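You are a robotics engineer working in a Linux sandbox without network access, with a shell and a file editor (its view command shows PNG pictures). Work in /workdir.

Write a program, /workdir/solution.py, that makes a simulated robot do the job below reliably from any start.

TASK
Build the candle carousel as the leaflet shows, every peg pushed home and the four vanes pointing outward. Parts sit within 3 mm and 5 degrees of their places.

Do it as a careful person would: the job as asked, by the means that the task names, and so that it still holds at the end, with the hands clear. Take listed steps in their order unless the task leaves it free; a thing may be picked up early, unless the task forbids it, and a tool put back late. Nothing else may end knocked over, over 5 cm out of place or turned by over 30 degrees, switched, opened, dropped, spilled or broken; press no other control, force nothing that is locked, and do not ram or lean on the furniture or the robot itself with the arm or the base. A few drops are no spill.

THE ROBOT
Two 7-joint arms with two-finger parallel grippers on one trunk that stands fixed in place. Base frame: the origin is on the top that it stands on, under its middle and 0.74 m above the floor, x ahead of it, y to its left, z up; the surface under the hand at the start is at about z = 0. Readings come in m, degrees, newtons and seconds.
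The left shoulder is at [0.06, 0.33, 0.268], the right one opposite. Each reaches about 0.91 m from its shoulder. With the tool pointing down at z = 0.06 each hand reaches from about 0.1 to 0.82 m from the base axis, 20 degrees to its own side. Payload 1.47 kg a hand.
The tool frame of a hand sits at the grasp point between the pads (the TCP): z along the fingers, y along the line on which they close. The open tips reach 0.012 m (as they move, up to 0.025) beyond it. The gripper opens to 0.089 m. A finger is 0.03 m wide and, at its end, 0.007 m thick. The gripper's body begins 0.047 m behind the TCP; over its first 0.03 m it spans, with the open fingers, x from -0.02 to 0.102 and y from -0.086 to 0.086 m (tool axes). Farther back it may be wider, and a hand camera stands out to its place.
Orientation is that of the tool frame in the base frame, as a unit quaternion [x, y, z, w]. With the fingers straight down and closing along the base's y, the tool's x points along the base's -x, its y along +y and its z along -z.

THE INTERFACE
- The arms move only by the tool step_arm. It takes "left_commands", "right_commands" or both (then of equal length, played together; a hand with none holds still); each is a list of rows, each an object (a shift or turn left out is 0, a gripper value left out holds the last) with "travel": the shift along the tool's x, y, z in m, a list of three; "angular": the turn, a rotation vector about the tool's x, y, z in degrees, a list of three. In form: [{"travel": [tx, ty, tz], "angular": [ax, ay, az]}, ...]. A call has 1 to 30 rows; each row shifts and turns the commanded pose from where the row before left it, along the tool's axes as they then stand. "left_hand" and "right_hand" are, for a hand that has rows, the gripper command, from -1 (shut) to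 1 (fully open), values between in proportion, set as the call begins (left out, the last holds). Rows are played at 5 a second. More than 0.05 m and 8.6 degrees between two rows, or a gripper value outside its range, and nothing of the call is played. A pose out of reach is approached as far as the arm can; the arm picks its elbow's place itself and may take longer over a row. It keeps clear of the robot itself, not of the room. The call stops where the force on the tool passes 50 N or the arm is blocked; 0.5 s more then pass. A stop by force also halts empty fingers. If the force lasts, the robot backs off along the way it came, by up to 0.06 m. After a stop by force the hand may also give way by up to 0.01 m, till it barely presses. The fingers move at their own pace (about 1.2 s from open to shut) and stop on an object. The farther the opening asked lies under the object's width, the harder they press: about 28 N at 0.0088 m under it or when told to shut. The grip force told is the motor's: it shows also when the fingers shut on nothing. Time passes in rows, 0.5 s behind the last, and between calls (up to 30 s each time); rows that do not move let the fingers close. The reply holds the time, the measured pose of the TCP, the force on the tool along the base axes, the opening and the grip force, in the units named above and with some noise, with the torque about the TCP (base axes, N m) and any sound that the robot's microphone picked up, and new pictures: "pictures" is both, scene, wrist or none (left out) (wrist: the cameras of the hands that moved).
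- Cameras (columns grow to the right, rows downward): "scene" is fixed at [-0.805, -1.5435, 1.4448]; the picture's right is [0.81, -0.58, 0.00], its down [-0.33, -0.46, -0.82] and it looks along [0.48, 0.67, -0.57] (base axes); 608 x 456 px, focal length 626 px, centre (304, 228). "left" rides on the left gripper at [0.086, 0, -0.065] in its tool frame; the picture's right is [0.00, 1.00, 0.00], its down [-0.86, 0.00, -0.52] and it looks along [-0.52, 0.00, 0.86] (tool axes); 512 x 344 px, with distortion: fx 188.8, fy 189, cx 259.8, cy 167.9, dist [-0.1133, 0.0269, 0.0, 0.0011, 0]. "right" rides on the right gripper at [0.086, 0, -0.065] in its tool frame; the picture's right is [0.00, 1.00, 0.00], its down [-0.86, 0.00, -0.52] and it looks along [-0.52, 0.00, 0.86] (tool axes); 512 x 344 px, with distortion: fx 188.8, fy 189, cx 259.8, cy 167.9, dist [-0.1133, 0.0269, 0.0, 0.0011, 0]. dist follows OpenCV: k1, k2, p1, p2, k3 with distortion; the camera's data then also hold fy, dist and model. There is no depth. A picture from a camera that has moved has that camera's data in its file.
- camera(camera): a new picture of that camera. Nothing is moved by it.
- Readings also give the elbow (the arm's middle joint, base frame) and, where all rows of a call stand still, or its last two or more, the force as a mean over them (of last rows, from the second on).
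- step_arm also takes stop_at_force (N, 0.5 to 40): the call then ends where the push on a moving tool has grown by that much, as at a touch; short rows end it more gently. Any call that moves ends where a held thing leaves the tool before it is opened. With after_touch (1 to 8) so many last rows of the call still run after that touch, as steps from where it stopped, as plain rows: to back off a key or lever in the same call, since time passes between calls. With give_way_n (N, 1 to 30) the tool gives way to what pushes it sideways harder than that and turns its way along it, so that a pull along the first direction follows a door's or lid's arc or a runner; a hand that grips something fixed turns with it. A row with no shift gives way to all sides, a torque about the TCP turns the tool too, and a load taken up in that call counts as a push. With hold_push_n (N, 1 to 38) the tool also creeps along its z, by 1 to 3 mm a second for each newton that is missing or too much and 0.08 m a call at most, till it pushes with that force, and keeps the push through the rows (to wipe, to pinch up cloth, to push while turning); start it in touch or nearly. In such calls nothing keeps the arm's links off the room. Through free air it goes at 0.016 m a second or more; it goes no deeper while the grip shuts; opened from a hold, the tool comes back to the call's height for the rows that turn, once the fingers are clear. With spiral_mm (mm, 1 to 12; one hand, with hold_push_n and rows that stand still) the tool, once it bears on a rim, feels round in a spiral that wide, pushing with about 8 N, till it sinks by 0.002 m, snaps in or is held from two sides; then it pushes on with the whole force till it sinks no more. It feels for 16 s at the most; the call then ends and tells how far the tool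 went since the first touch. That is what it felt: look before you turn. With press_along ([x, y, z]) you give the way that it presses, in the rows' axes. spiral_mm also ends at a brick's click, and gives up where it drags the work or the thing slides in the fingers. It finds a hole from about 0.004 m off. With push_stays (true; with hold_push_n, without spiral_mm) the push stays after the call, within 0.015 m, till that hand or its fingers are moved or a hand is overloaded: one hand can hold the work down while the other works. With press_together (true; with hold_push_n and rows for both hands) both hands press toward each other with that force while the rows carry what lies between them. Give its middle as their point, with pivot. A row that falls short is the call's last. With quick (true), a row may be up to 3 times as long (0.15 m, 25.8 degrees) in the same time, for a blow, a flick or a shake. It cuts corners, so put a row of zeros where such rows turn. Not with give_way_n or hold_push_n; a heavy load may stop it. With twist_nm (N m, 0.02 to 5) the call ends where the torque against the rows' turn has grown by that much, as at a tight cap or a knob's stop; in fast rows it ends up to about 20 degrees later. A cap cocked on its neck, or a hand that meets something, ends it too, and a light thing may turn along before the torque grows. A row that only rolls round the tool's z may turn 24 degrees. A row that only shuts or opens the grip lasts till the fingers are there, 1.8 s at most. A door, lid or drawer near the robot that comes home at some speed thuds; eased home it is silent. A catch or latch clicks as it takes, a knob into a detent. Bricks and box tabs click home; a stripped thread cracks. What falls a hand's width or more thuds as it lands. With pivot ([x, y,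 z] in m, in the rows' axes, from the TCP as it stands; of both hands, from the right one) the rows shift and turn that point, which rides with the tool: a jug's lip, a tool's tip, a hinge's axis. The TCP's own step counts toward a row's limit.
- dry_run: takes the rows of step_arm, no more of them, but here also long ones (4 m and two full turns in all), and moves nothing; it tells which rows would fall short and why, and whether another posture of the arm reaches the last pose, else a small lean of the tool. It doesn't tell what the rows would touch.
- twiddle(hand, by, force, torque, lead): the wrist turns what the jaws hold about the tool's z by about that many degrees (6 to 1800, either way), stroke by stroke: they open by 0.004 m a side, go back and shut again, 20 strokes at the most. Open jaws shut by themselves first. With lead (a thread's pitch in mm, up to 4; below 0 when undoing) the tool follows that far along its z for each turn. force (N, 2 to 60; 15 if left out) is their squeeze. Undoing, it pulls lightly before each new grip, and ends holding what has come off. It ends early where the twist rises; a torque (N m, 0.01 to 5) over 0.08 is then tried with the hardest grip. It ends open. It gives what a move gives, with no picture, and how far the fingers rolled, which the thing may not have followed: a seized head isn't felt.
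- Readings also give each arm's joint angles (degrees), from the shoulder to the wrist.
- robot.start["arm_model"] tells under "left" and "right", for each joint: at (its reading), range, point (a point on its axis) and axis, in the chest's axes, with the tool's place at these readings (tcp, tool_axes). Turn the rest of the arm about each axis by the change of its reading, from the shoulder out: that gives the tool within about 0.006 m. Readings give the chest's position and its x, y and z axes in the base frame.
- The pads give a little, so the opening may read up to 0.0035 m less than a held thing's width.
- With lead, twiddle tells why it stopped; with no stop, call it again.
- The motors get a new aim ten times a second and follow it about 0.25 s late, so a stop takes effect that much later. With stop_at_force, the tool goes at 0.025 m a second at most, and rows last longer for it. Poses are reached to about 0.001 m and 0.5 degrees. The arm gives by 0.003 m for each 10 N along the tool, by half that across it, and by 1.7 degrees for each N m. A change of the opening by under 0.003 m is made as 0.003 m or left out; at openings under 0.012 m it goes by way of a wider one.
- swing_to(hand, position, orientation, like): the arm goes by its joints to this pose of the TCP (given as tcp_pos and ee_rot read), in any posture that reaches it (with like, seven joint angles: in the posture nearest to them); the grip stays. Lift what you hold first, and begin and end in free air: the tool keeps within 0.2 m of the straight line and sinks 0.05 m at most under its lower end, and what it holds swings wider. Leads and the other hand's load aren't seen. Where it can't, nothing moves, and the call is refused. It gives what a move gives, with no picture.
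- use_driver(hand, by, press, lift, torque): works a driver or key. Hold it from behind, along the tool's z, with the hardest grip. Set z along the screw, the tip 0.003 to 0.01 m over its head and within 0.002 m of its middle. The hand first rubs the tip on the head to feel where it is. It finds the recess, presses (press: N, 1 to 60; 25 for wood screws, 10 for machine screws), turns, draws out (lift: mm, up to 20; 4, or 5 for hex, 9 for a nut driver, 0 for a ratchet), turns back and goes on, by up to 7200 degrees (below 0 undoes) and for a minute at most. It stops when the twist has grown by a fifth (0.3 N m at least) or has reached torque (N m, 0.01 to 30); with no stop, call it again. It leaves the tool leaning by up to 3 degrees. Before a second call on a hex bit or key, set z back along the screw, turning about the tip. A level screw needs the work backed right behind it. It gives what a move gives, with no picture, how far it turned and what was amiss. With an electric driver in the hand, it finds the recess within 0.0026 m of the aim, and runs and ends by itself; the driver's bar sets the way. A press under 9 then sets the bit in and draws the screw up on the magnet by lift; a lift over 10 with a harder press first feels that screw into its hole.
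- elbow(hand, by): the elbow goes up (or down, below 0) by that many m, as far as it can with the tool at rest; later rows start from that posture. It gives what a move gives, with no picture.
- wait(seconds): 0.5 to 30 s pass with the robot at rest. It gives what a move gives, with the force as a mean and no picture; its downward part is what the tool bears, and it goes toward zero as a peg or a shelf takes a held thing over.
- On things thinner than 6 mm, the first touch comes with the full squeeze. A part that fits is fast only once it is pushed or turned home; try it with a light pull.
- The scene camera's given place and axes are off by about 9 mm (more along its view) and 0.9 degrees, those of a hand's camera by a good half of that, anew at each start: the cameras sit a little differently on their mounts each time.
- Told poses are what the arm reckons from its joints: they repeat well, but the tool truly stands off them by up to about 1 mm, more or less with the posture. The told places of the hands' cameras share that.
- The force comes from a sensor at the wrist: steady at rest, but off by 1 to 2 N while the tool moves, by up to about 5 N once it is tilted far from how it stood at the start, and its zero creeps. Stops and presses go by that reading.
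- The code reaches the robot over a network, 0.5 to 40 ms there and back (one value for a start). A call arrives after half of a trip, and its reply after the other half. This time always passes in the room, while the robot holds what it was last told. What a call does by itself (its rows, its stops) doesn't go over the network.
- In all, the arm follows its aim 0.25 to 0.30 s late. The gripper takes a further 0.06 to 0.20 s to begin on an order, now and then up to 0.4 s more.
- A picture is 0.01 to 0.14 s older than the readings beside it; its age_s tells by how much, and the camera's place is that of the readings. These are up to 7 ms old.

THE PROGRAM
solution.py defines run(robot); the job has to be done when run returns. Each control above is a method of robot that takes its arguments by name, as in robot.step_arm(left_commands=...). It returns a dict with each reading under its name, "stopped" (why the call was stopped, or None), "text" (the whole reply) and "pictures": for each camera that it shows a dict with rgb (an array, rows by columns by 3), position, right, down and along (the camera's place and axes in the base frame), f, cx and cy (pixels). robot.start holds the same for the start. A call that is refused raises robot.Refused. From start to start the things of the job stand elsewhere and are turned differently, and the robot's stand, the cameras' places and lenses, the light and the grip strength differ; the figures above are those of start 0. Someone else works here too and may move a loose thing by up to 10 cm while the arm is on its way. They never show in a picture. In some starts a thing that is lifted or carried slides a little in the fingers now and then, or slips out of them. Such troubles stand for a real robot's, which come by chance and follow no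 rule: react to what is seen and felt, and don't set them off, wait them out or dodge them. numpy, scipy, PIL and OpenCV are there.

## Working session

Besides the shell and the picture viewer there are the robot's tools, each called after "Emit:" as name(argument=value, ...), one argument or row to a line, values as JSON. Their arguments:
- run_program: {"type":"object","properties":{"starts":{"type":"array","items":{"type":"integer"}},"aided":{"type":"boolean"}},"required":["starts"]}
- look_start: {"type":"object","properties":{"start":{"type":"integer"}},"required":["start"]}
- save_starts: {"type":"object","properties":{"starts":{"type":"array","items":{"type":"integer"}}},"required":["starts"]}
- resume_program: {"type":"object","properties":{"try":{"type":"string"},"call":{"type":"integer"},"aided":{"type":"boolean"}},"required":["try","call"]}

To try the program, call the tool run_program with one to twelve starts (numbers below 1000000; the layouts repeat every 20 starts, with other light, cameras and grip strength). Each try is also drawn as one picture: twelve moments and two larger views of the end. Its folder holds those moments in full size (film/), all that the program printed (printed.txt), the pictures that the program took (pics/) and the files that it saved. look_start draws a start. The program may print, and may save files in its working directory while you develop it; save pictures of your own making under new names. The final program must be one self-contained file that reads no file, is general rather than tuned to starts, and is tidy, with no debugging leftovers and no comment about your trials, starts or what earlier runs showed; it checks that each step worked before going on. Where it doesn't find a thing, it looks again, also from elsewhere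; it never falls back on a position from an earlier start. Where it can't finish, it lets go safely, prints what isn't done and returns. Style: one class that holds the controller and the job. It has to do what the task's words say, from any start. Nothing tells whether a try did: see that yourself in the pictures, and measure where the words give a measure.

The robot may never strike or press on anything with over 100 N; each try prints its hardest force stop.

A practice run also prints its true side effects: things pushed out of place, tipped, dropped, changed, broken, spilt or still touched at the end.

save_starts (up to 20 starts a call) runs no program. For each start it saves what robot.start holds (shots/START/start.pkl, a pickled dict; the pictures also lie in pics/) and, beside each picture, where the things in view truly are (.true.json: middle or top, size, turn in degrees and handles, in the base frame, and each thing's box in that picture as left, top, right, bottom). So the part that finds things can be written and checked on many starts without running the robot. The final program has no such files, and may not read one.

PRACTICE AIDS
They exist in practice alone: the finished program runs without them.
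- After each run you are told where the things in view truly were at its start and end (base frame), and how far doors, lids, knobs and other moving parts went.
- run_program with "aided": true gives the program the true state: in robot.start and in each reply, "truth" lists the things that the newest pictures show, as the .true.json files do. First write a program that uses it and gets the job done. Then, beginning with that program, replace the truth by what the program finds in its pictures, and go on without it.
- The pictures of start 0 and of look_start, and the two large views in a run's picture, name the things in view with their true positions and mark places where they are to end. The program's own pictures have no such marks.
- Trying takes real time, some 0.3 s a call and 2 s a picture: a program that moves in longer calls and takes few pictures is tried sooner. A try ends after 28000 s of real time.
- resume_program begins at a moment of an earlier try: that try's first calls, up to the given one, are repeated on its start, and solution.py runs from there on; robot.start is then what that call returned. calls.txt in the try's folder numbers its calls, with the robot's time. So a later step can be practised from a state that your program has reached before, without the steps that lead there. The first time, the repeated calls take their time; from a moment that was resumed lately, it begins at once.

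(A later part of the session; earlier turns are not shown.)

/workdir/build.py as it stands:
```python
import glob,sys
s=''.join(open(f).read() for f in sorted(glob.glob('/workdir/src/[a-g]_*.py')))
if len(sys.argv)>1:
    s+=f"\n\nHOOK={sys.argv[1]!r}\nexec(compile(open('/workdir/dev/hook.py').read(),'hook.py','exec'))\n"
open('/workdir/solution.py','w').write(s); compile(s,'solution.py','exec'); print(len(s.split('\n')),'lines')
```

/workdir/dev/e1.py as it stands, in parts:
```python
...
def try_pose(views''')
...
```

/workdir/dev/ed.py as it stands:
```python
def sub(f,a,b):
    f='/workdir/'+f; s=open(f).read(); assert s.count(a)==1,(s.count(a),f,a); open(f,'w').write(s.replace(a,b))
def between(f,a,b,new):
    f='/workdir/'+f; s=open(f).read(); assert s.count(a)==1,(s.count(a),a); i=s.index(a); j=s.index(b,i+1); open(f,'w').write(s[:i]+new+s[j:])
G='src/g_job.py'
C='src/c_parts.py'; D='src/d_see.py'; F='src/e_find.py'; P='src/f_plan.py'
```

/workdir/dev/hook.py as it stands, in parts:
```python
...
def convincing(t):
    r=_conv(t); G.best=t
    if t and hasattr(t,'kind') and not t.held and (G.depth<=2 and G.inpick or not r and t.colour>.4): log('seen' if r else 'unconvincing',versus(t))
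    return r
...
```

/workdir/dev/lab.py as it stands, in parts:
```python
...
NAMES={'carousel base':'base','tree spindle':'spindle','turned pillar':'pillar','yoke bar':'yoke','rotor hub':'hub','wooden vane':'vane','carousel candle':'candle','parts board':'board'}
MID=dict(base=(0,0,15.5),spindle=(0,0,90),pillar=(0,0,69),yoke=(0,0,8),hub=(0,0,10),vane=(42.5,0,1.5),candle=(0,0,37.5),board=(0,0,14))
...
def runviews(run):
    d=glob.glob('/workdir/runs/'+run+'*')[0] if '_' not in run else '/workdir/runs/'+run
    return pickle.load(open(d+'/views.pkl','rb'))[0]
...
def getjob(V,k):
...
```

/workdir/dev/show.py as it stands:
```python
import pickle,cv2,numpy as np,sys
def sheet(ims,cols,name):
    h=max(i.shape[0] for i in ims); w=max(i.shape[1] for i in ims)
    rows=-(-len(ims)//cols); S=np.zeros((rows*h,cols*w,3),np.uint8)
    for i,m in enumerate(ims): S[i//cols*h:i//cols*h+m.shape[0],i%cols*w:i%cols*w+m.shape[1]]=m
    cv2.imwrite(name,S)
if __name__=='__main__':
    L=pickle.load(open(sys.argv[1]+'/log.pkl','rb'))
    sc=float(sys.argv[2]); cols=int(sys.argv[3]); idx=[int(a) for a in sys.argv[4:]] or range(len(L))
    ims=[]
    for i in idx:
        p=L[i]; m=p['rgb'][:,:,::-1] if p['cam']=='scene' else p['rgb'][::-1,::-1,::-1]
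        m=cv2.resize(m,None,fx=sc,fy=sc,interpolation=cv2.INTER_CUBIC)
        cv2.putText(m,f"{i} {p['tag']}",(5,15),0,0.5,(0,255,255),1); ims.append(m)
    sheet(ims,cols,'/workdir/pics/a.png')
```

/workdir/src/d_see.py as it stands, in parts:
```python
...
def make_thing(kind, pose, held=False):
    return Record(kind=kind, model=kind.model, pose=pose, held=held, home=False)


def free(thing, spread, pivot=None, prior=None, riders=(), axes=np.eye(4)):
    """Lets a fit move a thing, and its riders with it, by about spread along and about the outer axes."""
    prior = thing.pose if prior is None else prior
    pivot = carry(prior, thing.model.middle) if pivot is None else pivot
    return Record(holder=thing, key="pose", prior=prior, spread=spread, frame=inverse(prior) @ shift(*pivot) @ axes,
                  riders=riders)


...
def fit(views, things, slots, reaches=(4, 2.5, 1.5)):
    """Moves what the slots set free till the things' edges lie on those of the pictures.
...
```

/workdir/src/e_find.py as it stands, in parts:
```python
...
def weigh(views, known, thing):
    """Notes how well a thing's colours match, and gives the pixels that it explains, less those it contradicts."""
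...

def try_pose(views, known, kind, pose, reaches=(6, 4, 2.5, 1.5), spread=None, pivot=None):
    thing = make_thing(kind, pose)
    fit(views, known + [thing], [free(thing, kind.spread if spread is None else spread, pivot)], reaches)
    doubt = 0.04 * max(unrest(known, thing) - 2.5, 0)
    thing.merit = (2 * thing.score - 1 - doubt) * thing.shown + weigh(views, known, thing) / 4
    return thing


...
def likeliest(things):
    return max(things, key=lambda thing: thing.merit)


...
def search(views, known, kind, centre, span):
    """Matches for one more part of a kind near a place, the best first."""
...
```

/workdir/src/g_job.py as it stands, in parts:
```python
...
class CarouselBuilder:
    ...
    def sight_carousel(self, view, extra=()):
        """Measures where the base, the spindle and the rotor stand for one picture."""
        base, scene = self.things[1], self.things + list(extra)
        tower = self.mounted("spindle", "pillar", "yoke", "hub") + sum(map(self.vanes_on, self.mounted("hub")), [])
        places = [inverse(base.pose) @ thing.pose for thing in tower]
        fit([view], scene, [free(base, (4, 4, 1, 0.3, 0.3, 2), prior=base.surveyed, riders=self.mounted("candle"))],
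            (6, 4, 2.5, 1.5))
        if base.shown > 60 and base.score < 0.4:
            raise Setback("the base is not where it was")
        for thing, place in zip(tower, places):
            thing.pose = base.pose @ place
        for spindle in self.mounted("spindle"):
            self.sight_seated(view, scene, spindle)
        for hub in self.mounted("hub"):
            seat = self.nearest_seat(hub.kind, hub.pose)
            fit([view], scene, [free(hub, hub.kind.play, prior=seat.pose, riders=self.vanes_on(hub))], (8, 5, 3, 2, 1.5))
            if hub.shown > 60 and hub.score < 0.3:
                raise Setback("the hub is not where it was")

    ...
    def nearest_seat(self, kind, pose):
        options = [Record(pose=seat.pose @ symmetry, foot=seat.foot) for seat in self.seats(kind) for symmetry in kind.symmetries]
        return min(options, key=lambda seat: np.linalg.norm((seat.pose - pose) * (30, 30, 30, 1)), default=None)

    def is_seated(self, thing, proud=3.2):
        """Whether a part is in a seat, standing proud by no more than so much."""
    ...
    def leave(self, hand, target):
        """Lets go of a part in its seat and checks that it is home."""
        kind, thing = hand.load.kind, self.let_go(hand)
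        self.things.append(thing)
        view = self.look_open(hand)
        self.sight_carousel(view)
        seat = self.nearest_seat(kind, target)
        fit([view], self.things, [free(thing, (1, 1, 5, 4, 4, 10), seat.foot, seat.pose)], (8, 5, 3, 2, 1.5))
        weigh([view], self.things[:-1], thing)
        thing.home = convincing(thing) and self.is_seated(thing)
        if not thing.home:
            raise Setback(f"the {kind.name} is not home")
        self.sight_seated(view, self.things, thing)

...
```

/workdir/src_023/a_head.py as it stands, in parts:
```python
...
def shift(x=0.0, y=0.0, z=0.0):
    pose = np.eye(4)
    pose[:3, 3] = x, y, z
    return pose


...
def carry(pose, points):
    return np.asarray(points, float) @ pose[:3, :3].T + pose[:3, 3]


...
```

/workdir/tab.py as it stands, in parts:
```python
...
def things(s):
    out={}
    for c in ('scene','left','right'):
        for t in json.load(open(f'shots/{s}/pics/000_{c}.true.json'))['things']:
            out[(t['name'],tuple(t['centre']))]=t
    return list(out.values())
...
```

```bash
cd /workdir && cut -c1-700 runs/027_start213/log.txt | grep -v " dry \| look \|    board\|    pillar\|    candle\|    yoke" | head -90
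```

```text
   0.0   0.4  == deliver right call 580
 815.0   0.7   load vane [ 267 -133   84] yaw -162 tilt 6.1 err [-1.6 -0.5  0.4] true -162/6.0 sc 0.76 n 39 c 0.92 moved [ 0.0 -0.0  0.0  0.0 -0.0 -0.0]
 815.0   0.7   INJECT 6
 815.0   0.8   seat [267  38 234] yaw 129 tilt 6 cost 2.5
 821.8   1.2    sight base [281  19  27] yaw 82 tilt 0.3 err [-0.8 -0.7 -0.7] true -98/0.0 sc 0.64 n 232 c -1.00 ; spindle [281  20 118] yaw -55 tilt 0.5 err [-1.0  0.1 -0.2] true -55/0.0 sc 0.80 n 92 c -1.00 ; hub [281  19 194] yaw 129 tilt 0.5 err [-1.1 -1.0  0.8] true 129/0.0 sc 0.88 n 283 c -1.00
 858.6   1.3    feed True [4:0.1,0.0] (0.3,-0.2,6.5|-0.0,-0.1,1.8) (0.7,-0.3,6.3|-0.0,0.0,5.8) [1:0.1,-0.1] (0.0,-0.1,0.3|-0.2,0.1,2.1) (0.1,-0.3,0.2|-0.3,0.1,2.8) (-0.2,0.1,0.2|-0.3,0.0,4.8) (-0.2,0.0,0.2|-0.3,0.0,3.2)
 864.3   1.8    sight base [281  19  27] yaw 82 tilt 0.2 err [-0.8 -0.7 -0.8] true -98/0.0 sc 0.60 n 201 c -1.00 ; spindle [281  19 118] yaw -54 tilt 0.3 err [-1.3 -0.8 -0.3] true -55/0.0 sc 0.86 n 65 c -1.00 ; hub [280  20 193] yaw 129 tilt 0.8 err [-1.7 -0.5  0.5] true 129/1.0 sc 0.88 n 215 c -1.00
 864.3   1.9   seated vane [242  67 203] yaw 129 tilt 2.6 err [-0.6 -0.4  1.3] true 129/3.0 sc 0.72 n 102 c 0.96
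 864.3   1.9  == pick vane call 623
 879.8   2.5     residual [2.2 0.2]
 890.3   3.4    took w 12.1 F [-0.8  0.2  0.8]
 894.6   3.7   load vane [ 384 -206   86] yaw -90 tilt 6.0 err [-0.7 -1.6 -0.6] true -90/6.0 sc 0.63 n 37 c 0.93 moved [-0.1 -0.0 -0.6  0.0 -0.5  0.3]
 894.6   3.7  == deliver right call 645
 895.6   4.0   load vane [ 384 -206   86] yaw -90 tilt 6.0 err [-0.6 -1.6 -0.6] true -90/6.0 sc 0.62 n 37 c 0.93 moved [ 0.0  0.0  0.0 -0.0 -0.0  0.0]
 895.6   4.0   INJECT -6
 895.6   4.0   seat [255  -2 231] yaw -141 tilt 7 cost 5.4
 901.8   4.6    sight base [282  19  27] yaw 82 tilt 0.3 err [-0.3 -1.0 -0.5] true -98/0.0 sc 0.56 n 204 c -1.00 ; spindle [282  19 118] yaw -54 tilt 0.2 err [-0.2 -0.8 -0.0] true -55/0.0 sc 0.84 n 37 c -1.00 ; hub [281  19 194] yaw 129 tilt 0.3 err [-0.7 -0.7  0.8] true 129/0.0 sc 0.85 n 212 c -1.00
 919.3   4.6    feed True [2:0.0,-0.0] (-0.2,-0.1,5.1|-0.4,-0.1,2.0) (0.5,0.4,4.9|-1.2,-0.1,5.6) (0.1,0.0,5.1|-0.8,0.1,2.9)
 925.3   5.2    sight base [282  19  28] yaw 82 tilt 0.2 err [-0.2 -0.8 -0.5] true -98/0.0 sc 0.53 n 192 c -1.00 ; spindle [282  19 118] yaw -57 tilt 0.1 err [-0.1  0.0  0.0] true -55/0.0 sc 0.80 n 25 c -1.00 ; hub [281  19 194] yaw 129 tilt 1.1 err [-0.9 -0.3  0.5] true 129/1.0 sc 0.82 n 159 c -1.00
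 925.3   5.3   !! seat RuntimeError('the vane is not home')
 925.3   5.3  survey
 934.6   5.4   residual [2.8 0.3]
 976.9  13.8  mounts [ 2.8  1.7  1.7 -0.1  0.8  0.1] [ 0.7  1.5  4.0  0.4 -0.3 -0.3] told [0.0 0.0 0.0] [0.0 0.0 0.0]
 976.9  13.8     base [282  20  28] yaw 82 tilt 0.3 err [-0.3 -0.3 -0.3] true -98/0.0 sc 0.57 n 1824 c 0.82 
 976.9  13.8     vane [ 444 -203   28] yaw -89 tilt 7.4 err [-0.7 -0.3  0.9] true -90/6.0 sc -1.00 n -1 c -1.00 
 976.9  13.8     vane [ 215 -230   17] yaw -156 tilt 26.4 err [-0.5 -0.2  0.2] true -156/26.0 sc -1.00 n -1 c -1.00 
 976.9  13.8     spindle [281  19 118] yaw -55 tilt 0.3 err [-0.7  0.2  0.3] true -55/0.0 sc 0.80 n 25 c -1.00 HOME
 976.9  13.8     hub [281  19 194] yaw 129 tilt 1.2 err [-0.8  0.0  0.6] true 129/1.0 sc 0.82 n 159 c -1.00 HOME
 976.9  13.8     vane [242  66 204] yaw 129 tilt 2.4 err [-0.5  0.1  1.2] true 129/3.0 sc 0.75 n 134 c 0.96 HOME
 976.9  13.8     vane [234 -20 206] yaw -141 tilt 6.1 err [-0.2  0.3  0.2] true -141/6.0 sc 0.72 n 106 c 0.96 
 976.9  13.8  == pick vane call 696
 997.2  14.8     residual [2.2 0.3]
1012.4  16.3    took w 12.1 F [-0.8  0.4  1.5]
1016.4  16.3   NOTE stopped in row 10 (left hand): the force on the tool changed by as much as was asked; the commanded pose now lies on the row's line, as far along as the tool got
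1016.4  16.3   STOP call 723 left_tcp_pos=[0.258, -0.001, 0.232] left_ee_rot=[0.942, 0.335, 0.008, -0.005] left_ft_force=[-0.8, 0.4, 2.2] left_moment=[-0.08, -0.09, 0.02] left_gripper_width=0.012 left_joint angles=[97.8, -19.4, -34.7, 132.2, -13.2, 65.1, 109.5] left_elbow=[0.097, 0.382, 0.559]
1022.4  16.7   !! sight_carousel RuntimeError('the base is not where it was')
1022.4  16.7  survey
1053.2  17.2   residual [2.1 0.6]
1075.4  24.8  mounts [ 2.8  1.7  1.7 -0.1  0.8  0.1] [ 0.7  1.5  4.0  0.4 -0.3 -0.3] told [0.0 0.0 0.0] [0.0 0.0 0.0]
1075.4  24.8     base [282  20  28] yaw 82 tilt 0.3 err [-0.3 -0.1 -0.4] true -98/0.0 sc 0.57 n 1763 c 0.79 
1075.4  24.8     vane [ 444 -203   28] yaw -90 tilt 7.3 err [-0.6 -0.2  0.6] true -90/6.0 sc -1.00 n -1 c -1.00 
1075.4  24.8     vane [ 215 -230   17] yaw -156 tilt 26.2 err [-0.5 -0.1 -0.2] true -156/26.0 sc -1.00 n -1 c -1.00 
1075.4  24.8     spindle [281  20 118] yaw -55 tilt 0.1 err [-0.6 -0.1  0.4] true -55/0.0 sc 0.80 n 25 c -1.00 HOME
1075.4  24.8     hub [281  20 193] yaw 130 tilt 1.9 err [-0.1  0.3  0.3] true 130/1.0 sc 0.82 n 159 c -1.00 HOME
1075.4  24.8     vane [241  67 204] yaw 130 tilt 3.6 err [-0.5  0.6  0.7] true 130/3.0 sc 0.75 n 134 c 0.96 HOME
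1075.4  24.8     vane [234 -19 203] yaw -140 tilt 3.3 err [-1.2 -0.1  0.7] true -140/3.0 sc -1.00 n -1 c -1.00 HOME
1075.4  24.8  == pick vane call 752
1109.1  26.6    took w 12.1 F [-0.3  0.3  0.2]
1113.4  26.8   load vane [ 214 -231   79] yaw -157 tilt 25.8 err [-0.2 -0.9  0.6] true -157/27.0 sc 0.79 n 38 c 0.95 moved [-0.1 -0.1 -0.3  0.0 -0.2  0.0]
1113.4  26.8  == deliver right call 775
1114.4  27.1   load vane [ 214 -231   79] yaw -157 tilt 25.8 err [-1.1 -0.8  0.6] true -157/27.0 sc 0.81 n 38 c 0.95 moved [ 0.0  0.0 -0.0 -0.0 -0.0  0.0]
1114.4  27.2   INJECT -7
1114.4  27.3   seat [297  -1 231] yaw -50 tilt 9 cost 12.9
1122.7  27.9    sight base [282  20  28] yaw 82 tilt 0.3 err [-0.1  0.1 -0.1] true -98/0.0 sc 0.61 n 156 c 0.79 ; spindle [281  20 118] yaw -55 tilt 0.3 err [-0.6  0.1  0.4] true -55/0.0 sc 0.74 n 49 c -1.00 ; hub [281  20 193] yaw 130 tilt 1.7 err [0.4 0.4 0.3] true 130/1.0 sc 0.67 n 173 c -1.00
1174.5  28.0    feed True [2:0.0,0.1] (0.1,-0.1,7.2|-0.2,0.2,2.6) (0.4,-0.7,7.0|-0.7,0.2,6.0) (-0.7,0.4,14.7|-0.9,0.2,-1.5) (-0.6,0.0,15.7|-0.9,0.1,-1.6) (-0.5,-0.1,15.7|-1.1,0.1,-0.8) (0.3,0.4,15.8|-1.1,0.2,-0.9) (0.5,-0.2,15.8|-1.0,0.1,-1.1) (-0.1,-0.1,16.0|-0.6,0.3,-1.3) [6:-0.1,-0.1] (-0.2,0.0,15.5|-0.5,0.2,-1.0) (0.2,-0.2,16.5|-0.3,0.1,-1.2) [7:-0.1,-0.1] (0.1,0.0,0.6|0.0,0.1,1.4) (0.2,0.0,0.6|-0.1,0.1,3.0) (0.5,-0.2,0.5|-0.3,0.3,5.0) (-0.2,0.3,0.5|-0.0,-0.1,3.2)
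1180.2  28.6    sight base [282  21  28] yaw 82 tilt 0.3 err [-0.3  0.5 -0.1] true -98/0.0 sc 0.56 n 158 c 0.79 ; spindle [282  20 118] yaw -56 tilt 0.3 err [-0.3  0.2  0.4] true -56/0.0 sc 0.61 n 50 c -1.00 ; hub [282  20 193] yaw 132 tilt 1.3 err [-0.2  0.8  0.3] true 131/1.0 sc 0.68 n 118 c -1.00
1180.2  28.7   seated vane [322 -25 209] yaw -47 tilt 6.1 err [-0.1  2.1  7.3] true -49/3.0 sc 0.48 n 81 c 0.79
1180.2  28.7  == pick vane call 831
1204.4  30.4    took w 12.1 F [-0.3  0.3  0.6]
1208.6  30.7   load vane [ 444 -204   88] yaw -90 tilt 7.2 err [-0.3 -1.1  1.1] true -90/6.0 sc 0.74 n 36 c 0.93 moved [ 0.0  0.0 -0.4 -0.0 -0.5  0.3]
1208.6  30.7  == deliver right call 854
1209.6  30.9   load vane [ 444 -204   88] yaw -90 tilt 7.2 err [-0.2 -1.1  1.1] true -90/6.0 sc 0.73 n 36 c 0.93 moved [-0.0 -0.0 -0.0  0.0  0.0 -0.0]
1209.6  31.0   INJECT -5
1209.6  31.1   seat [305  41 232] yaw 42 tilt 4 cost 13.1
1218.5  31.8    sight base [281  20  28] yaw 82 tilt 0.3 err [-0.7  0.1 -0.3] true -98/0.0 sc 0.57 n 141 c 0.79 ; spindle [281  19 118] yaw -57 tilt 0.5 err [-1.1 -0.6  0.2] true -56/0.0 sc 0.70 n 24 c -1.00 ; hub [281  19 193] yaw 131 tilt 0.5 err [-1.4  0.4  0.4] true 131/1.0 sc 0.69 n 114 c -1.00
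1236.2  31.8    feed True [2:-0.1,-0.2] (-0.4,-0.3,5.0|-0.1,-0.1,1.7) (-0.2,0.1,4.0|-0.7,-0.1,4.1) (-0.4,0.1,3.9|-0.5,0.0,2.8)
1242.0  32.6    sight base [282  20  28] yaw 82 tilt 0.3 err [-0.3 -0.1 -0.4] true -98/0.0 sc 0.56 n 140 c 0.79 ; spindle [281  20 118] yaw -55 tilt 0.3 err [-0.7 -0.4  0.1] true -57/0.0 sc 0.63 n 11 c -1.00 ; hub [281  20 193] yaw 132 tilt 1.2 err [-0.9  0.2  0.0] true 132/0.0 sc 0.76 n 69 c -1.00
1242.0  32.7   !! seat RuntimeError('the vane is not home')
1242.0  32.7  survey
1295.3  40.9  mounts [ 2.8  1.7  1.7 -0.1  0.8  0.1] [ 0.7  1.5  4.0  0.4 -0.3 -0.3] told [0.0 0.0 0.0] [0.0 0.0 0.0]
1295.3  40.9     base [282  20  28] yaw 82 tilt 0.3 err [-0.4 -0.1 -0.2] true -98/0.0 sc 0.57 n 1629 c 0.81 
1295.3  40.9     spindle [282  20 118] yaw -57 tilt 0.2 err [-0.4  0.2  0.3] true -57/0.0 sc 0.63 n 11 c -1.00 HOME
1295.3  40.9     hub [281  20 194] yaw 132 tilt 0.1 err [-0.7 -0.1  0.7] true 132/0.0 sc 0.76 n 69 c -1.00 HOME
1295.3  40.9     vane [241  65 204] yaw 131 tilt 2.3 err [-0.1  0.3  1.4] true 132/2.0 sc 0.77 n 139 c 0.96 HOME
1295.3  40.9     vane [236 -20 204] yaw -138 tilt 2.4 err [-0.8 -0.3  0.6] true -138/2.0 sc 0.85 n 106 c -1.00 HOME
1295.3  40.9     vane [322 -26 207] yaw -48 tilt 1.9 err [ 0.5 -1.5  4.2] true -48/3.0 sc 0.23 n 144 c 0.79 HOME
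1295.3  40.9     vane [327  60 205] yaw 42 tilt 3.1 err [-1.2 -1.0  1.0] true 42/4.0 sc 0.83 n 110 c 0.98 HOME
1295.3  40.9  == true call 904
1328.3  44.5    took w 58.0 F [-0.5  0.1  0.4]
1333.6  44.5  truing True
1333.6  44.5  survey
1388.3  51.9   unconvincing vane [321 -27 206] yaw -49 tilt 3.6 err [2.4 2.0 4.1] true -53/3.0 sc 0.26 n 553 c 0.83
1388.3  53.0  mounts [ 2.8  1.7  1.7 -0.1  0.8  0.1] [ 0.7  1.5  4.0  0.4 -0.3 -0.3] told [0.0 0.0 0.0] [0.0 0.0 0.0]
1388.3  53.0     base [282  20  28] yaw 82 tilt 0.2 err [-0.5  0.1 -0.3] true -98/0.0 sc 0.56 n 1636 c 0.77 
1388.3  53.0     spindle [282  20 119] yaw -57 tilt 0.1 err [-0.5  0.2  0.6] true -57/0.0 sc 0.63 n 11 c -1.00 HOME
1388.3  53.0     hub [282  20 194] yaw 128 tilt 0.3 err [-0.3 -0.1  0.7] true 127/1.0 sc 0.76 n 69 c -1.00 HOME
1388.3  53.0     vane [245  68 205] yaw 127 tilt 2.3 err [-0.2 -0.1  1.6] true 127/2.0 sc 0.77 n 139 c 0.96 HOME
1388.3  53.0     vane [233 -17 204] yaw -143 tilt 2.7 err [-0.6 -0.2  0.8] true -143/3.0 sc 0.85 n 106 c -1.00 HOME
1388.3  53.0     vane [330  57 206] yaw 39 tilt 3.4 err [-1.1  0.4  1.7] true 37/3.0 sc 0.83 n 110 c 0.98 HOME
1388.3  53.0     vane [318 -28 203] yaw -53 tilt 3.4 err [-0.6  0.9  0.6] true -53/3.0 sc 0.74 n 537 c 0.97 HOME
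```

```bash
cd /workdir && cat dev/g2.py dev/lab.py; python3 - <<'E'
import glob,re,numpy as np
v=[]
for f in glob.glob('runs/02[3-7]_*/log.txt'):
    for l in open(f):
        m=re.search(r'sight base .*? sc ([\d.]+) n (\d+)',l)
        if m and int(m[2])>60: v.append((float(m[1]),int(m[2]),f.split('/')[1]))
v.sort(); print(len(v),v[:15]); print(np.percentile([a[0] for a in v],[1,5,25,50]))
E
grep -l "base is not where" runs/*/log.txt
```

```text
# what leave() measures, with the calibration redone
from s3 import *
for run in sys.argv[1:]:
    V=runviews(run); j0,views,_=survey_views(run); j0.find_board_and_base(views); res={}
    old=[h['mount'] for h in V[9]['state']['hands']]
    print(run[-3:],'mount change',*[to_twist(inverse(o)@h.mount)[:3].round(1) for o,h in zip(old,j0.hands)],'base z %.1f'%j0.things[1].pose[2,3],end=' ')
    for k,d in enumerate(V[:-1]):
        s=d['state']; h=s['hands'][d['hand']]; prev=V[k-1]['state']['hands'][d['hand']] if k else h
        if not(not h['load'] and prev['load'] and V[k-1]['hand']==d['hand'] and s['things'][-1]['kind']==prev['load']['kind'] and d['tool'][2,3]>100 and V[k-1]['tool'][2,3]<d['tool'][2,3]+20 and not s['things'][-1]['home']): continue
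        j,hand,v=getjob(V,k); hand.mount=j0.hands[d['hand']].mount; t=j.things[-1]
        if not j.is_seated(t,8): continue
        j.things[1].surveyed[2,3]=j0.things[1].pose[2,3]
        j.sight_carousel(v); seat=j.nearest_seat(t.kind,t.pose)
        fit([v], j.things, [free(t, (1, 1, 5, 4, 4, 10), seat.foot, seat.pose)], (8, 5, 3, 2, 1.5))
        seat=j.nearest_seat(t.kind,t.pose)
        e=to_twist(shift(*-seat.foot) @ t.pose @ inverse(seat.pose) @ shift(*seat.foot)); res.setdefault(t.kind.name,[]).append('%.1f'%e[2])
    print(' | '.join(k[:3]+' '+' '.join(v) for k,v in res.items()),flush=True)
import os; os.environ['OMP_NUM_THREADS']='1'; os.environ['OPENBLAS_NUM_THREADS']='1'
import pickle,glob,time,json,sys
for f in sorted(glob.glob('/workdir/src/[a-g]*.py')): exec(compile(open(f).read(),f,'exec'))
from show import sheet
np.set_printoptions(precision=2,suppress=True,linewidth=170)
def load(run): return pickle.load(open('/workdir/runs/'+run+'/log.pkl','rb'))
def camrec(x=None):
    m=MOUNT.copy()
    if x is not None: m=shift(*x[:3])@m@from_twist(np.r_[0,0,0,x[3:]])
    return Record(mount=m)
def raw_view(p,cam):
    u,_,v=np.linalg.svd(np.array([p['right'],p['down'],p['along']]).T); T=np.eye(4); T[:3,:3]=u@v; T[:3,3]=np.array(p['position'])*1000
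    return Record(image=p['rgb'].astype(np.float32)/255,rgb=p['rgb'],lens=(p['f'],p['fy'],p['cx'],p['cy'],*p['dist']),tool=T@inverse(MOUNT),slack=np.eye(4),camera=cam,opening=1000*p.get('width',.089),looks=read_colours(p['rgb']))
COL=[(128,128,128),(255,255,255),(255,128,0),(0,255,255),(255,0,255),(0,255,0),(0,0,255),(0,200,255),(255,255,0),(255,0,128),(200,200,200),(50,50,50)]
def overlay(view,things,s=3,box=None,only=None,flip=True):
    m=cv2.resize(view.rgb[:,:,::-1],None,fx=s,fy=s,interpolation=cv2.INTER_CUBIC); allp=[]
    for k,t in enumerate(things):
        if only is not None and not any(t is o for o in only): continue
        e=visible_edges(view,things,k,5000)
        if not len(e.points): continue
        px=project(view,carry(in_camera(view,t),e.points)); allp.append(px)
        for p,w in zip(px,e.sides): cv2.circle(m,tuple(np.int32(((p+.5)*s-.5)*16)),12,(0,255,255) if w[0]!=w[1] else (255,0,255),-1,cv2.LINE_AA,4)
    if box=='auto' and allp:
        p=np.vstack(allp); box=(*np.maximum(p.min(0)-12,0),*(p.max(0)+12))
    if box is not None and box!='auto': b=np.int32(np.array(box)*s); m=m[b[1]:b[3],b[0]:b[2]]
    return m[::-1,::-1].copy() if flip else m

def paint(v):
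    k=list(COLOURS); c=np.array([(0,0,0),(235,235,235),(170,110,60),(100,190,240),(30,50,130),(0,200,0),(0,0,255),(0,140,160),(255,120,255),(90,0,90),(0,0,0),(0,0,0)],float)
    return np.uint8(np.einsum('khw,kc->hwc',v.looks[k]/255,c[k]))[::-1,::-1].copy()

NAMES={'carousel base':'base','tree spindle':'spindle','turned pillar':'pillar','yoke bar':'yoke','rotor hub':'hub','wooden vane':'vane','carousel candle':'candle','parts board':'board'}
MID=dict(base=(0,0,15.5),spindle=(0,0,90),pillar=(0,0,69),yoke=(0,0,8),hub=(0,0,10),vane=(42.5,0,1.5),candle=(0,0,37.5),board=(0,0,14))
def truths(L):
    out={}
    for p in L:
        for t in p['truth'] or []:
            if 'centre' in t: out[(t['name'],tuple(np.round(t['centre'],2)))]=t
    return list(out.values())
def versus(t,TR):
    c=carry(t.pose,MID[t.kind.name]); o=[x for x in TR if NAMES.get(x['name'])==t.kind.name]
    if not o: return 'no truth'
    x=min(o,key=lambda x:np.linalg.norm(np.array(x['centre'])*1000-c))
    return f"{t.kind.name} {c.round(0)} err {(c-np.array(x['centre'])*1000).round(1)} yaw {heading(t.pose[:3,0]):.0f}/{x['yaw']:.0f} tilt {lean(t.pose):.0f}/{x['tilt']:.0f} sc {t.score:.2f} n {t.shown:.0f}"

def unsnap(d):
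    t=make_thing(KINDS[d['kind']],d['pose'],d['held']); t.home=d['home']; return t
def runviews(run):
    d=glob.glob('/workdir/runs/'+run+'*')[0] if '_' not in run else '/workdir/runs/'+run
    return pickle.load(open(d+'/views.pkl','rb'))[0]
def getview(V,k,after=False):
    """view k, the things then (or at the next view), the load"""
    d=V[k]; s=V[min(k+after,len(V)-1)]['state']; h=s['hands'][d['hand']]
    rgb=cv2.imdecode(d['png'],cv2.IMREAD_COLOR)
    v=make_view(rgb,d['lens'],d['tool'],Record(mount=h['mount']),d['opening']); v.rgb=rgb; v.truth=d['truth']; v.site=h['site']
    return v,[unsnap(x) for x in s['things']],h['load'] and unsnap(h['load'])
def getjob(V,k):
    d=V[k]; s=d['state']; j=CarouselBuilder.__new__(CarouselBuilder); j.note=lambda r:None; CarouselBuilder.__init__(j,Record(start=None))
    j.things=[unsnap(x) for x in s['things']]
    if j.things: j.things[1].surveyed=s['surveyed']
    for h,x in zip(j.hands,s['hands']):
        for key in x:
            if key not in('load','grasp'): setattr(h,key,x[key])
        h.gripped=x.get('gripped',x['load'] and x['load']['pose']); h.load=x['load'] and unsnap(x['load']); h.grasp=h.load and h.load.kind.grasps[min(x['grasp'],len(h.load.kind.grasps)-1)]
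    h=j.hands[d['hand']]; rgb=cv2.imdecode(d['png'],cv2.IMREAD_COLOR)
    v=make_view(rgb,d['lens'],d['tool'],h,d['opening']); v.rgb=rgb; v.truth=d['truth']
    return j,h,v
def stack(ims,cols=2):
    rows=[]
    for i in range(0,len(ims),cols):
        r=ims[i:i+cols]; H=max(m.shape[0] for m in r); rows.append(np.hstack([np.pad(m,((0,H-m.shape[0]),(0,0),(0,0))) for m in r]))
    w=max(r.shape[1] for r in rows)
    cv2.imwrite('/workdir/pics/a.png',np.vstack([np.pad(r,((0,0),(0,w-r.shape[1]),(0,0))) for r in rows]))
class FakeRobot:
    start=None; Refused=KeyError; n=0
    def dry_run(s,**k): s.n+=1; return dict(text='every row is in reach')
def markjob(run,call,parked=True):
    s=pickle.load(open('/workdir/runs/'+run+'/views.pkl','rb'))[1][call]
    j=CarouselBuilder.__new__(CarouselBuilder); j.note=lambda r:None; CarouselBuilder.__init__(j,FakeRobot())
    j.things=[unsnap(x) for x in s['things']]; j.things[1].surveyed=s['surveyed']
    for h,x in zip(j.hands,s['hands']):
        for key in x:
            if key not in('load','grasp'): setattr(h,key,x[key])
        h.load=x['load'] and unsnap(x['load']); h.grasp=h.load and h.load.kind.grasps[min(x['grasp'],len(h.load.kind.grasps)-1)]
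        h.view=Record(lens=(188.8,189,259.8,167.9,-0.1133,0.0269,0,0.0011,0),image=np.zeros((344,512)),camera=h)
        if parked: h.pose=shift(230, 440 * h.side, 390) @ turn("z", 130 * h.side) @ DOWN; h.roll=0
        h.told=h.pose@inverse(h.offset)
    return j
def brief(p): return f"{p[:3,3].round().astype(int)} yaw {heading(-p[:3,0]):.0f} tilt {180-lean(p):.0f}"
292 [(0.44, 256, '025_start213'), (0.46, 190, '026_start213'), (0.47, 201, '025_start304'), (0.48, 222, '025_start307'), (0.49, 134, '025_start307'), (0.49, 142, '025_start305'), (0.49, 207, '025_start304'), (0.49, 225, '025_start305'), (0.49, 231, '025_start307'), (0.49, 252, '025_start213'), (0.5, 178, '025_start302'), (0.5, 215, '025_start305'), (0.5, 224, '025_start305'), (0.5, 226, '025_start305'), (0.5, 245, '025_start304')]
[0.4791 0.5    0.56   0.61  ]
runs/021_start200/log.txt
runs/027_start213/log.txt
```

```bash
cd /workdir && cat > dev/g3.py <<'E'
# leave(): one start against two; and what the base's score is when it has moved
from lab import *
for run in sys.argv[1:]:
    V=runviews(run); out=[]; mv=[]
    for k,d in enumerate(V[:-1]):
        s=d['state']; h=s['hands'][d['hand']]; prev=V[k-1]['state']['hands'][d['hand']] if k else h
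        if not(not h['load'] and prev['load'] and V[k-1]['hand']==d['hand'] and s['things'][-1]['kind']==prev['load']['kind'] and d['tool'][2,3]>100 and V[k-1]['tool'][2,3]<d['tool'][2,3]+20 and not s['things'][-1]['home']): continue
        j,hand,v=getjob(V,k); t=j.things[-1]
        if not j.is_seated(t,12): continue
        try: j.sight_carousel(v)
        except Setback as e: print(run,k,e,j.things[1].score)
        seat=j.nearest_seat(t.kind,t.pose); p0=t.pose
        new=likeliest(try_pose([v],j.things[:-1],t.kind,p,(8,5,3,2,1.5),(1,1,5,4,4,10),seat.foot) for p in (p0,seat.pose))
        fit([v], j.things, [free(t, (1, 1, 5, 4, 4, 10), seat.foot, seat.pose)], (8, 5, 3, 2, 1.5)); weigh([v],j.things[:-1],t)
        def err(x):
            c=carry(x.pose,MID[x.kind.name]); o=[y for y in v.truth if NAMES.get(y['name'])==x.kind.name]
            return min((c-np.array(y['centre'])*1000 for y in o),key=np.linalg.norm)[2]
        out.append('%s %.1f/%.1f%s'%(t.kind.name[0],err(t),err(new),'' if (j.is_seated(t),convincing(t))==(j.is_seated(new),convincing(new))==(True,True) else ' %s'%[int(x) for x in(j.is_seated(t),convincing(t),j.is_seated(new),convincing(new))]))
        if t.kind.name in('vane','candle') and len(mv)<6:
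            b=j.things[1]; b.pose=b.surveyed=shift(*[(15,0,0),(0,15,0),(-30,20,0)][len(mv)%3])@b.pose
            try: j.sight_carousel(v)
            except Setback: pass
            mv.append('%.2f'%b.score)
    print(run,' | '.join(out),'moved base:',*mv,flush=True)
E
cd dev && timeout 500 python3 g3.py 027_start213 025_start213 025_start304 025_start305 025_start307 025_start208 025_start212 025_start217 025_start302
```

```text
027_start213 v 1.6/0.5 | v 0.6/0.9 [0, 1, 0, 1] | v 9.0/1.7 | v 1.5/1.5 [0, 1, 0, 1] moved base: 0.13 0.13 0.09 0.14
025_start213 s -0.5/-0.5 | p 0.8/0.8 | p 1.3/1.3 | y 1.3/1.4 | c -0.6/-0.5 | c 0.7/0.4 | c 0.4/0.4 | c 0.8/0.7 | h 1.8/1.8 | v 1.0/1.0 | v 1.0/1.0 | v 0.1/0.7 | v 0.5/0.6 moved base: 0.17 0.12 0.07 0.12 0.17 0.11
025_start304 s -0.2/-0.2 | p 0.1/0.1 | p 1.0/0.7 | y 1.3/1.3 | c 0.0/0.0 | c -0.0/0.3 | c 0.1/0.1 | c 0.6/0.5 | h 0.4/0.4 | v 1.1/1.1 | v -0.5/-0.5 | v -0.0/0.2 | v 0.4/0.4 moved base: 0.18 0.12 0.06 0.12 0.14 0.08
025_start305 s 0.1/0.1 | p 0.7/0.9 | p 1.4/1.4 | y 1.5/1.5 | c -0.3/-0.3 | c 0.2/0.5 | c 1.1/1.0 | c 1.0/1.1 | h 1.5/1.6 | v 1.2/1.2 | v 1.2/1.2 | v 0.8/0.8 | v 1.4/1.4 moved base: 0.22 0.13 0.08 0.14 0.12 0.09
025_start307 s -0.3/-0.3 | p 0.3/0.1 | p 0.8/1.1 | y 0.9/0.9 | c 0.0/-0.0 | c 0.3/0.3 | c 0.3/0.0 | c 0.2/-0.1 | h 1.3/1.3 | v 1.4/1.4 | v 0.9/0.6 | v 0.7/0.7 | v -0.1/-0.1 moved base: 0.23 0.16 0.11 0.17 0.15 0.05
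025_start208 s 0.0/0.0 | p 0.7/1.3 | p 1.1/1.2 | y 1.5/1.5 | c 0.2/0.2 | c 0.2/0.1 | c -0.8/-0.8 | c -0.2/-0.2 | h 2.0/1.8 | v 1.7/1.7 | v 1.8/1.8 | v 2.3/2.3 | v 2.6/2.6 moved base: 0.24 0.17 0.11 0.15 0.11 0.07
025_start212 s -0.0/0.8 | p 0.6/0.7 | p 1.7/1.7 | y 1.1/1.1 | c 1.1/1.0 | c 0.4/0.4 | c 0.9/0.8 | c 0.5/0.3 | h 1.1/1.1 | v 1.2/2.3 [1, 1, 0, 1] | v 0.4/0.7 | v 0.2/0.2 | v 1.3/1.6 moved base: 0.19 0.19 0.10 0.15 0.14 0.08
025_start217 s 0.4/0.4 | p 1.5/1.3 | p 0.5/0.5 | y 1.3/1.3 | c -0.0/-0.2 | c 0.3/-0.3 | c 1.2/1.2 | c 0.3/0.3 | h 2.0/2.0 | v 170.7/171.1 [1, 0, 1, 0] | v 1.8/2.1 | v 1.6/1.6 | v 1.4/1.6 | v 0.4/-0.1 moved base: 0.24 0.17 0.12 0.19 0.20 0.06
025_start302 s -0.0/-0.0 | p 0.5/0.3 | p 1.3/1.1 | y 1.2/1.2 | c -0.2/-0.2 | c -0.5/-0.4 | c 0.3/0.0 | c 0.4/0.6 | h 1.3/1.3 | v 0.7/0.7 | v 1.0/1.0 | v 0.6/0.6 | v 0.8/0.8 moved base: 0.20 0.13 0.08 0.13 0.11 0.07
```

```bash
cd /workdir && cat > /tmp/e.py <<'E'
import sys; sys.path.insert(0,'dev')
from ed import *
sub(G,'base.score < 0.4:','base.score < 0.32:')
sub(F,'''def try_pose(views, known, kind, pose, reaches=(6, 4, 2.5, 1.5), spread=None, pivot=None):
    thing = make_thing(kind, pose)
    fit(views, known + [thing], [free(thing, kind.spread if spread is None else spread, pivot)], reaches)''','''def try_pose(views, known, kind, pose, reaches=(6, 4, 2.5, 1.5), spread=None, pivot=None, prior=None):
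    thing = make_thing(kind, pose)
    fit(views, known + [thing], [free(thing, kind.spread if spread is None else spread, pivot, prior)], reaches)''')
sub(G,'''        fit([view], self.things, [free(thing, (1, 1, 5, 4, 4, 10), seat.foot, seat.pose)], (8, 5, 3, 2, 1.5))
        weigh([view], self.things[:-1], thing)
        thing.home = convincing(thing) and self.is_seated(thing)
''','''        thing = self.things[-1] = likeliest(
            try_pose([view], self.things[:-1], kind, pose, (8, 5, 3, 2, 1.5), (1, 1, 5, 4, 4, 10), seat.foot, seat.pose)
            for pose in (thing.pose, seat.pose))
        thing.home = convincing(thing) and self.is_seated(thing)
''')
E
python3 /tmp/e.py && sed -i 's/(1,1,5,4,4,10),seat.foot) for p/(1,1,5,4,4,10),seat.foot,seat.pose) for p/' dev/g3.py && cd dev && timeout 300 python3 g3.py 027_start213 025_start212 025_start208 && cd .. && cp -r src src_028 && python3 build.py 'most=10'
```

```text
027_start213 v 1.6/1.6 | v 0.6/0.6 [0, 1, 0, 1] | v 9.0/1.7 | v 1.5/1.5 [0, 1, 0, 1] moved base: 0.13 0.13 0.09 0.14
025_start212 s -0.0/-0.0 | p 0.6/0.6 | p 1.7/1.7 | y 1.1/1.1 | c 1.1/1.1 | c 0.4/0.4 | c 0.9/0.9 | c 0.5/0.5 | h 1.1/1.1 | v 1.2/1.2 | v 0.4/0.4 | v 0.2/0.2 | v 1.3/1.3 moved base: 0.19 0.19 0.10 0.15 0.14 0.08
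025_start208 s 0.0/0.0 | p 0.7/0.7 | p 1.1/1.2 | y 1.5/1.5 | c 0.2/0.2 | c 0.2/0.2 | c -0.8/-0.8 | c -0.2/-0.2 | h 2.0/2.0 | v 1.7/1.7 | v 1.8/1.8 | v 2.3/2.3 | v 2.6/2.6 moved base: 0.24 0.17 0.11 0.15 0.11 0.07
1843 lines
```

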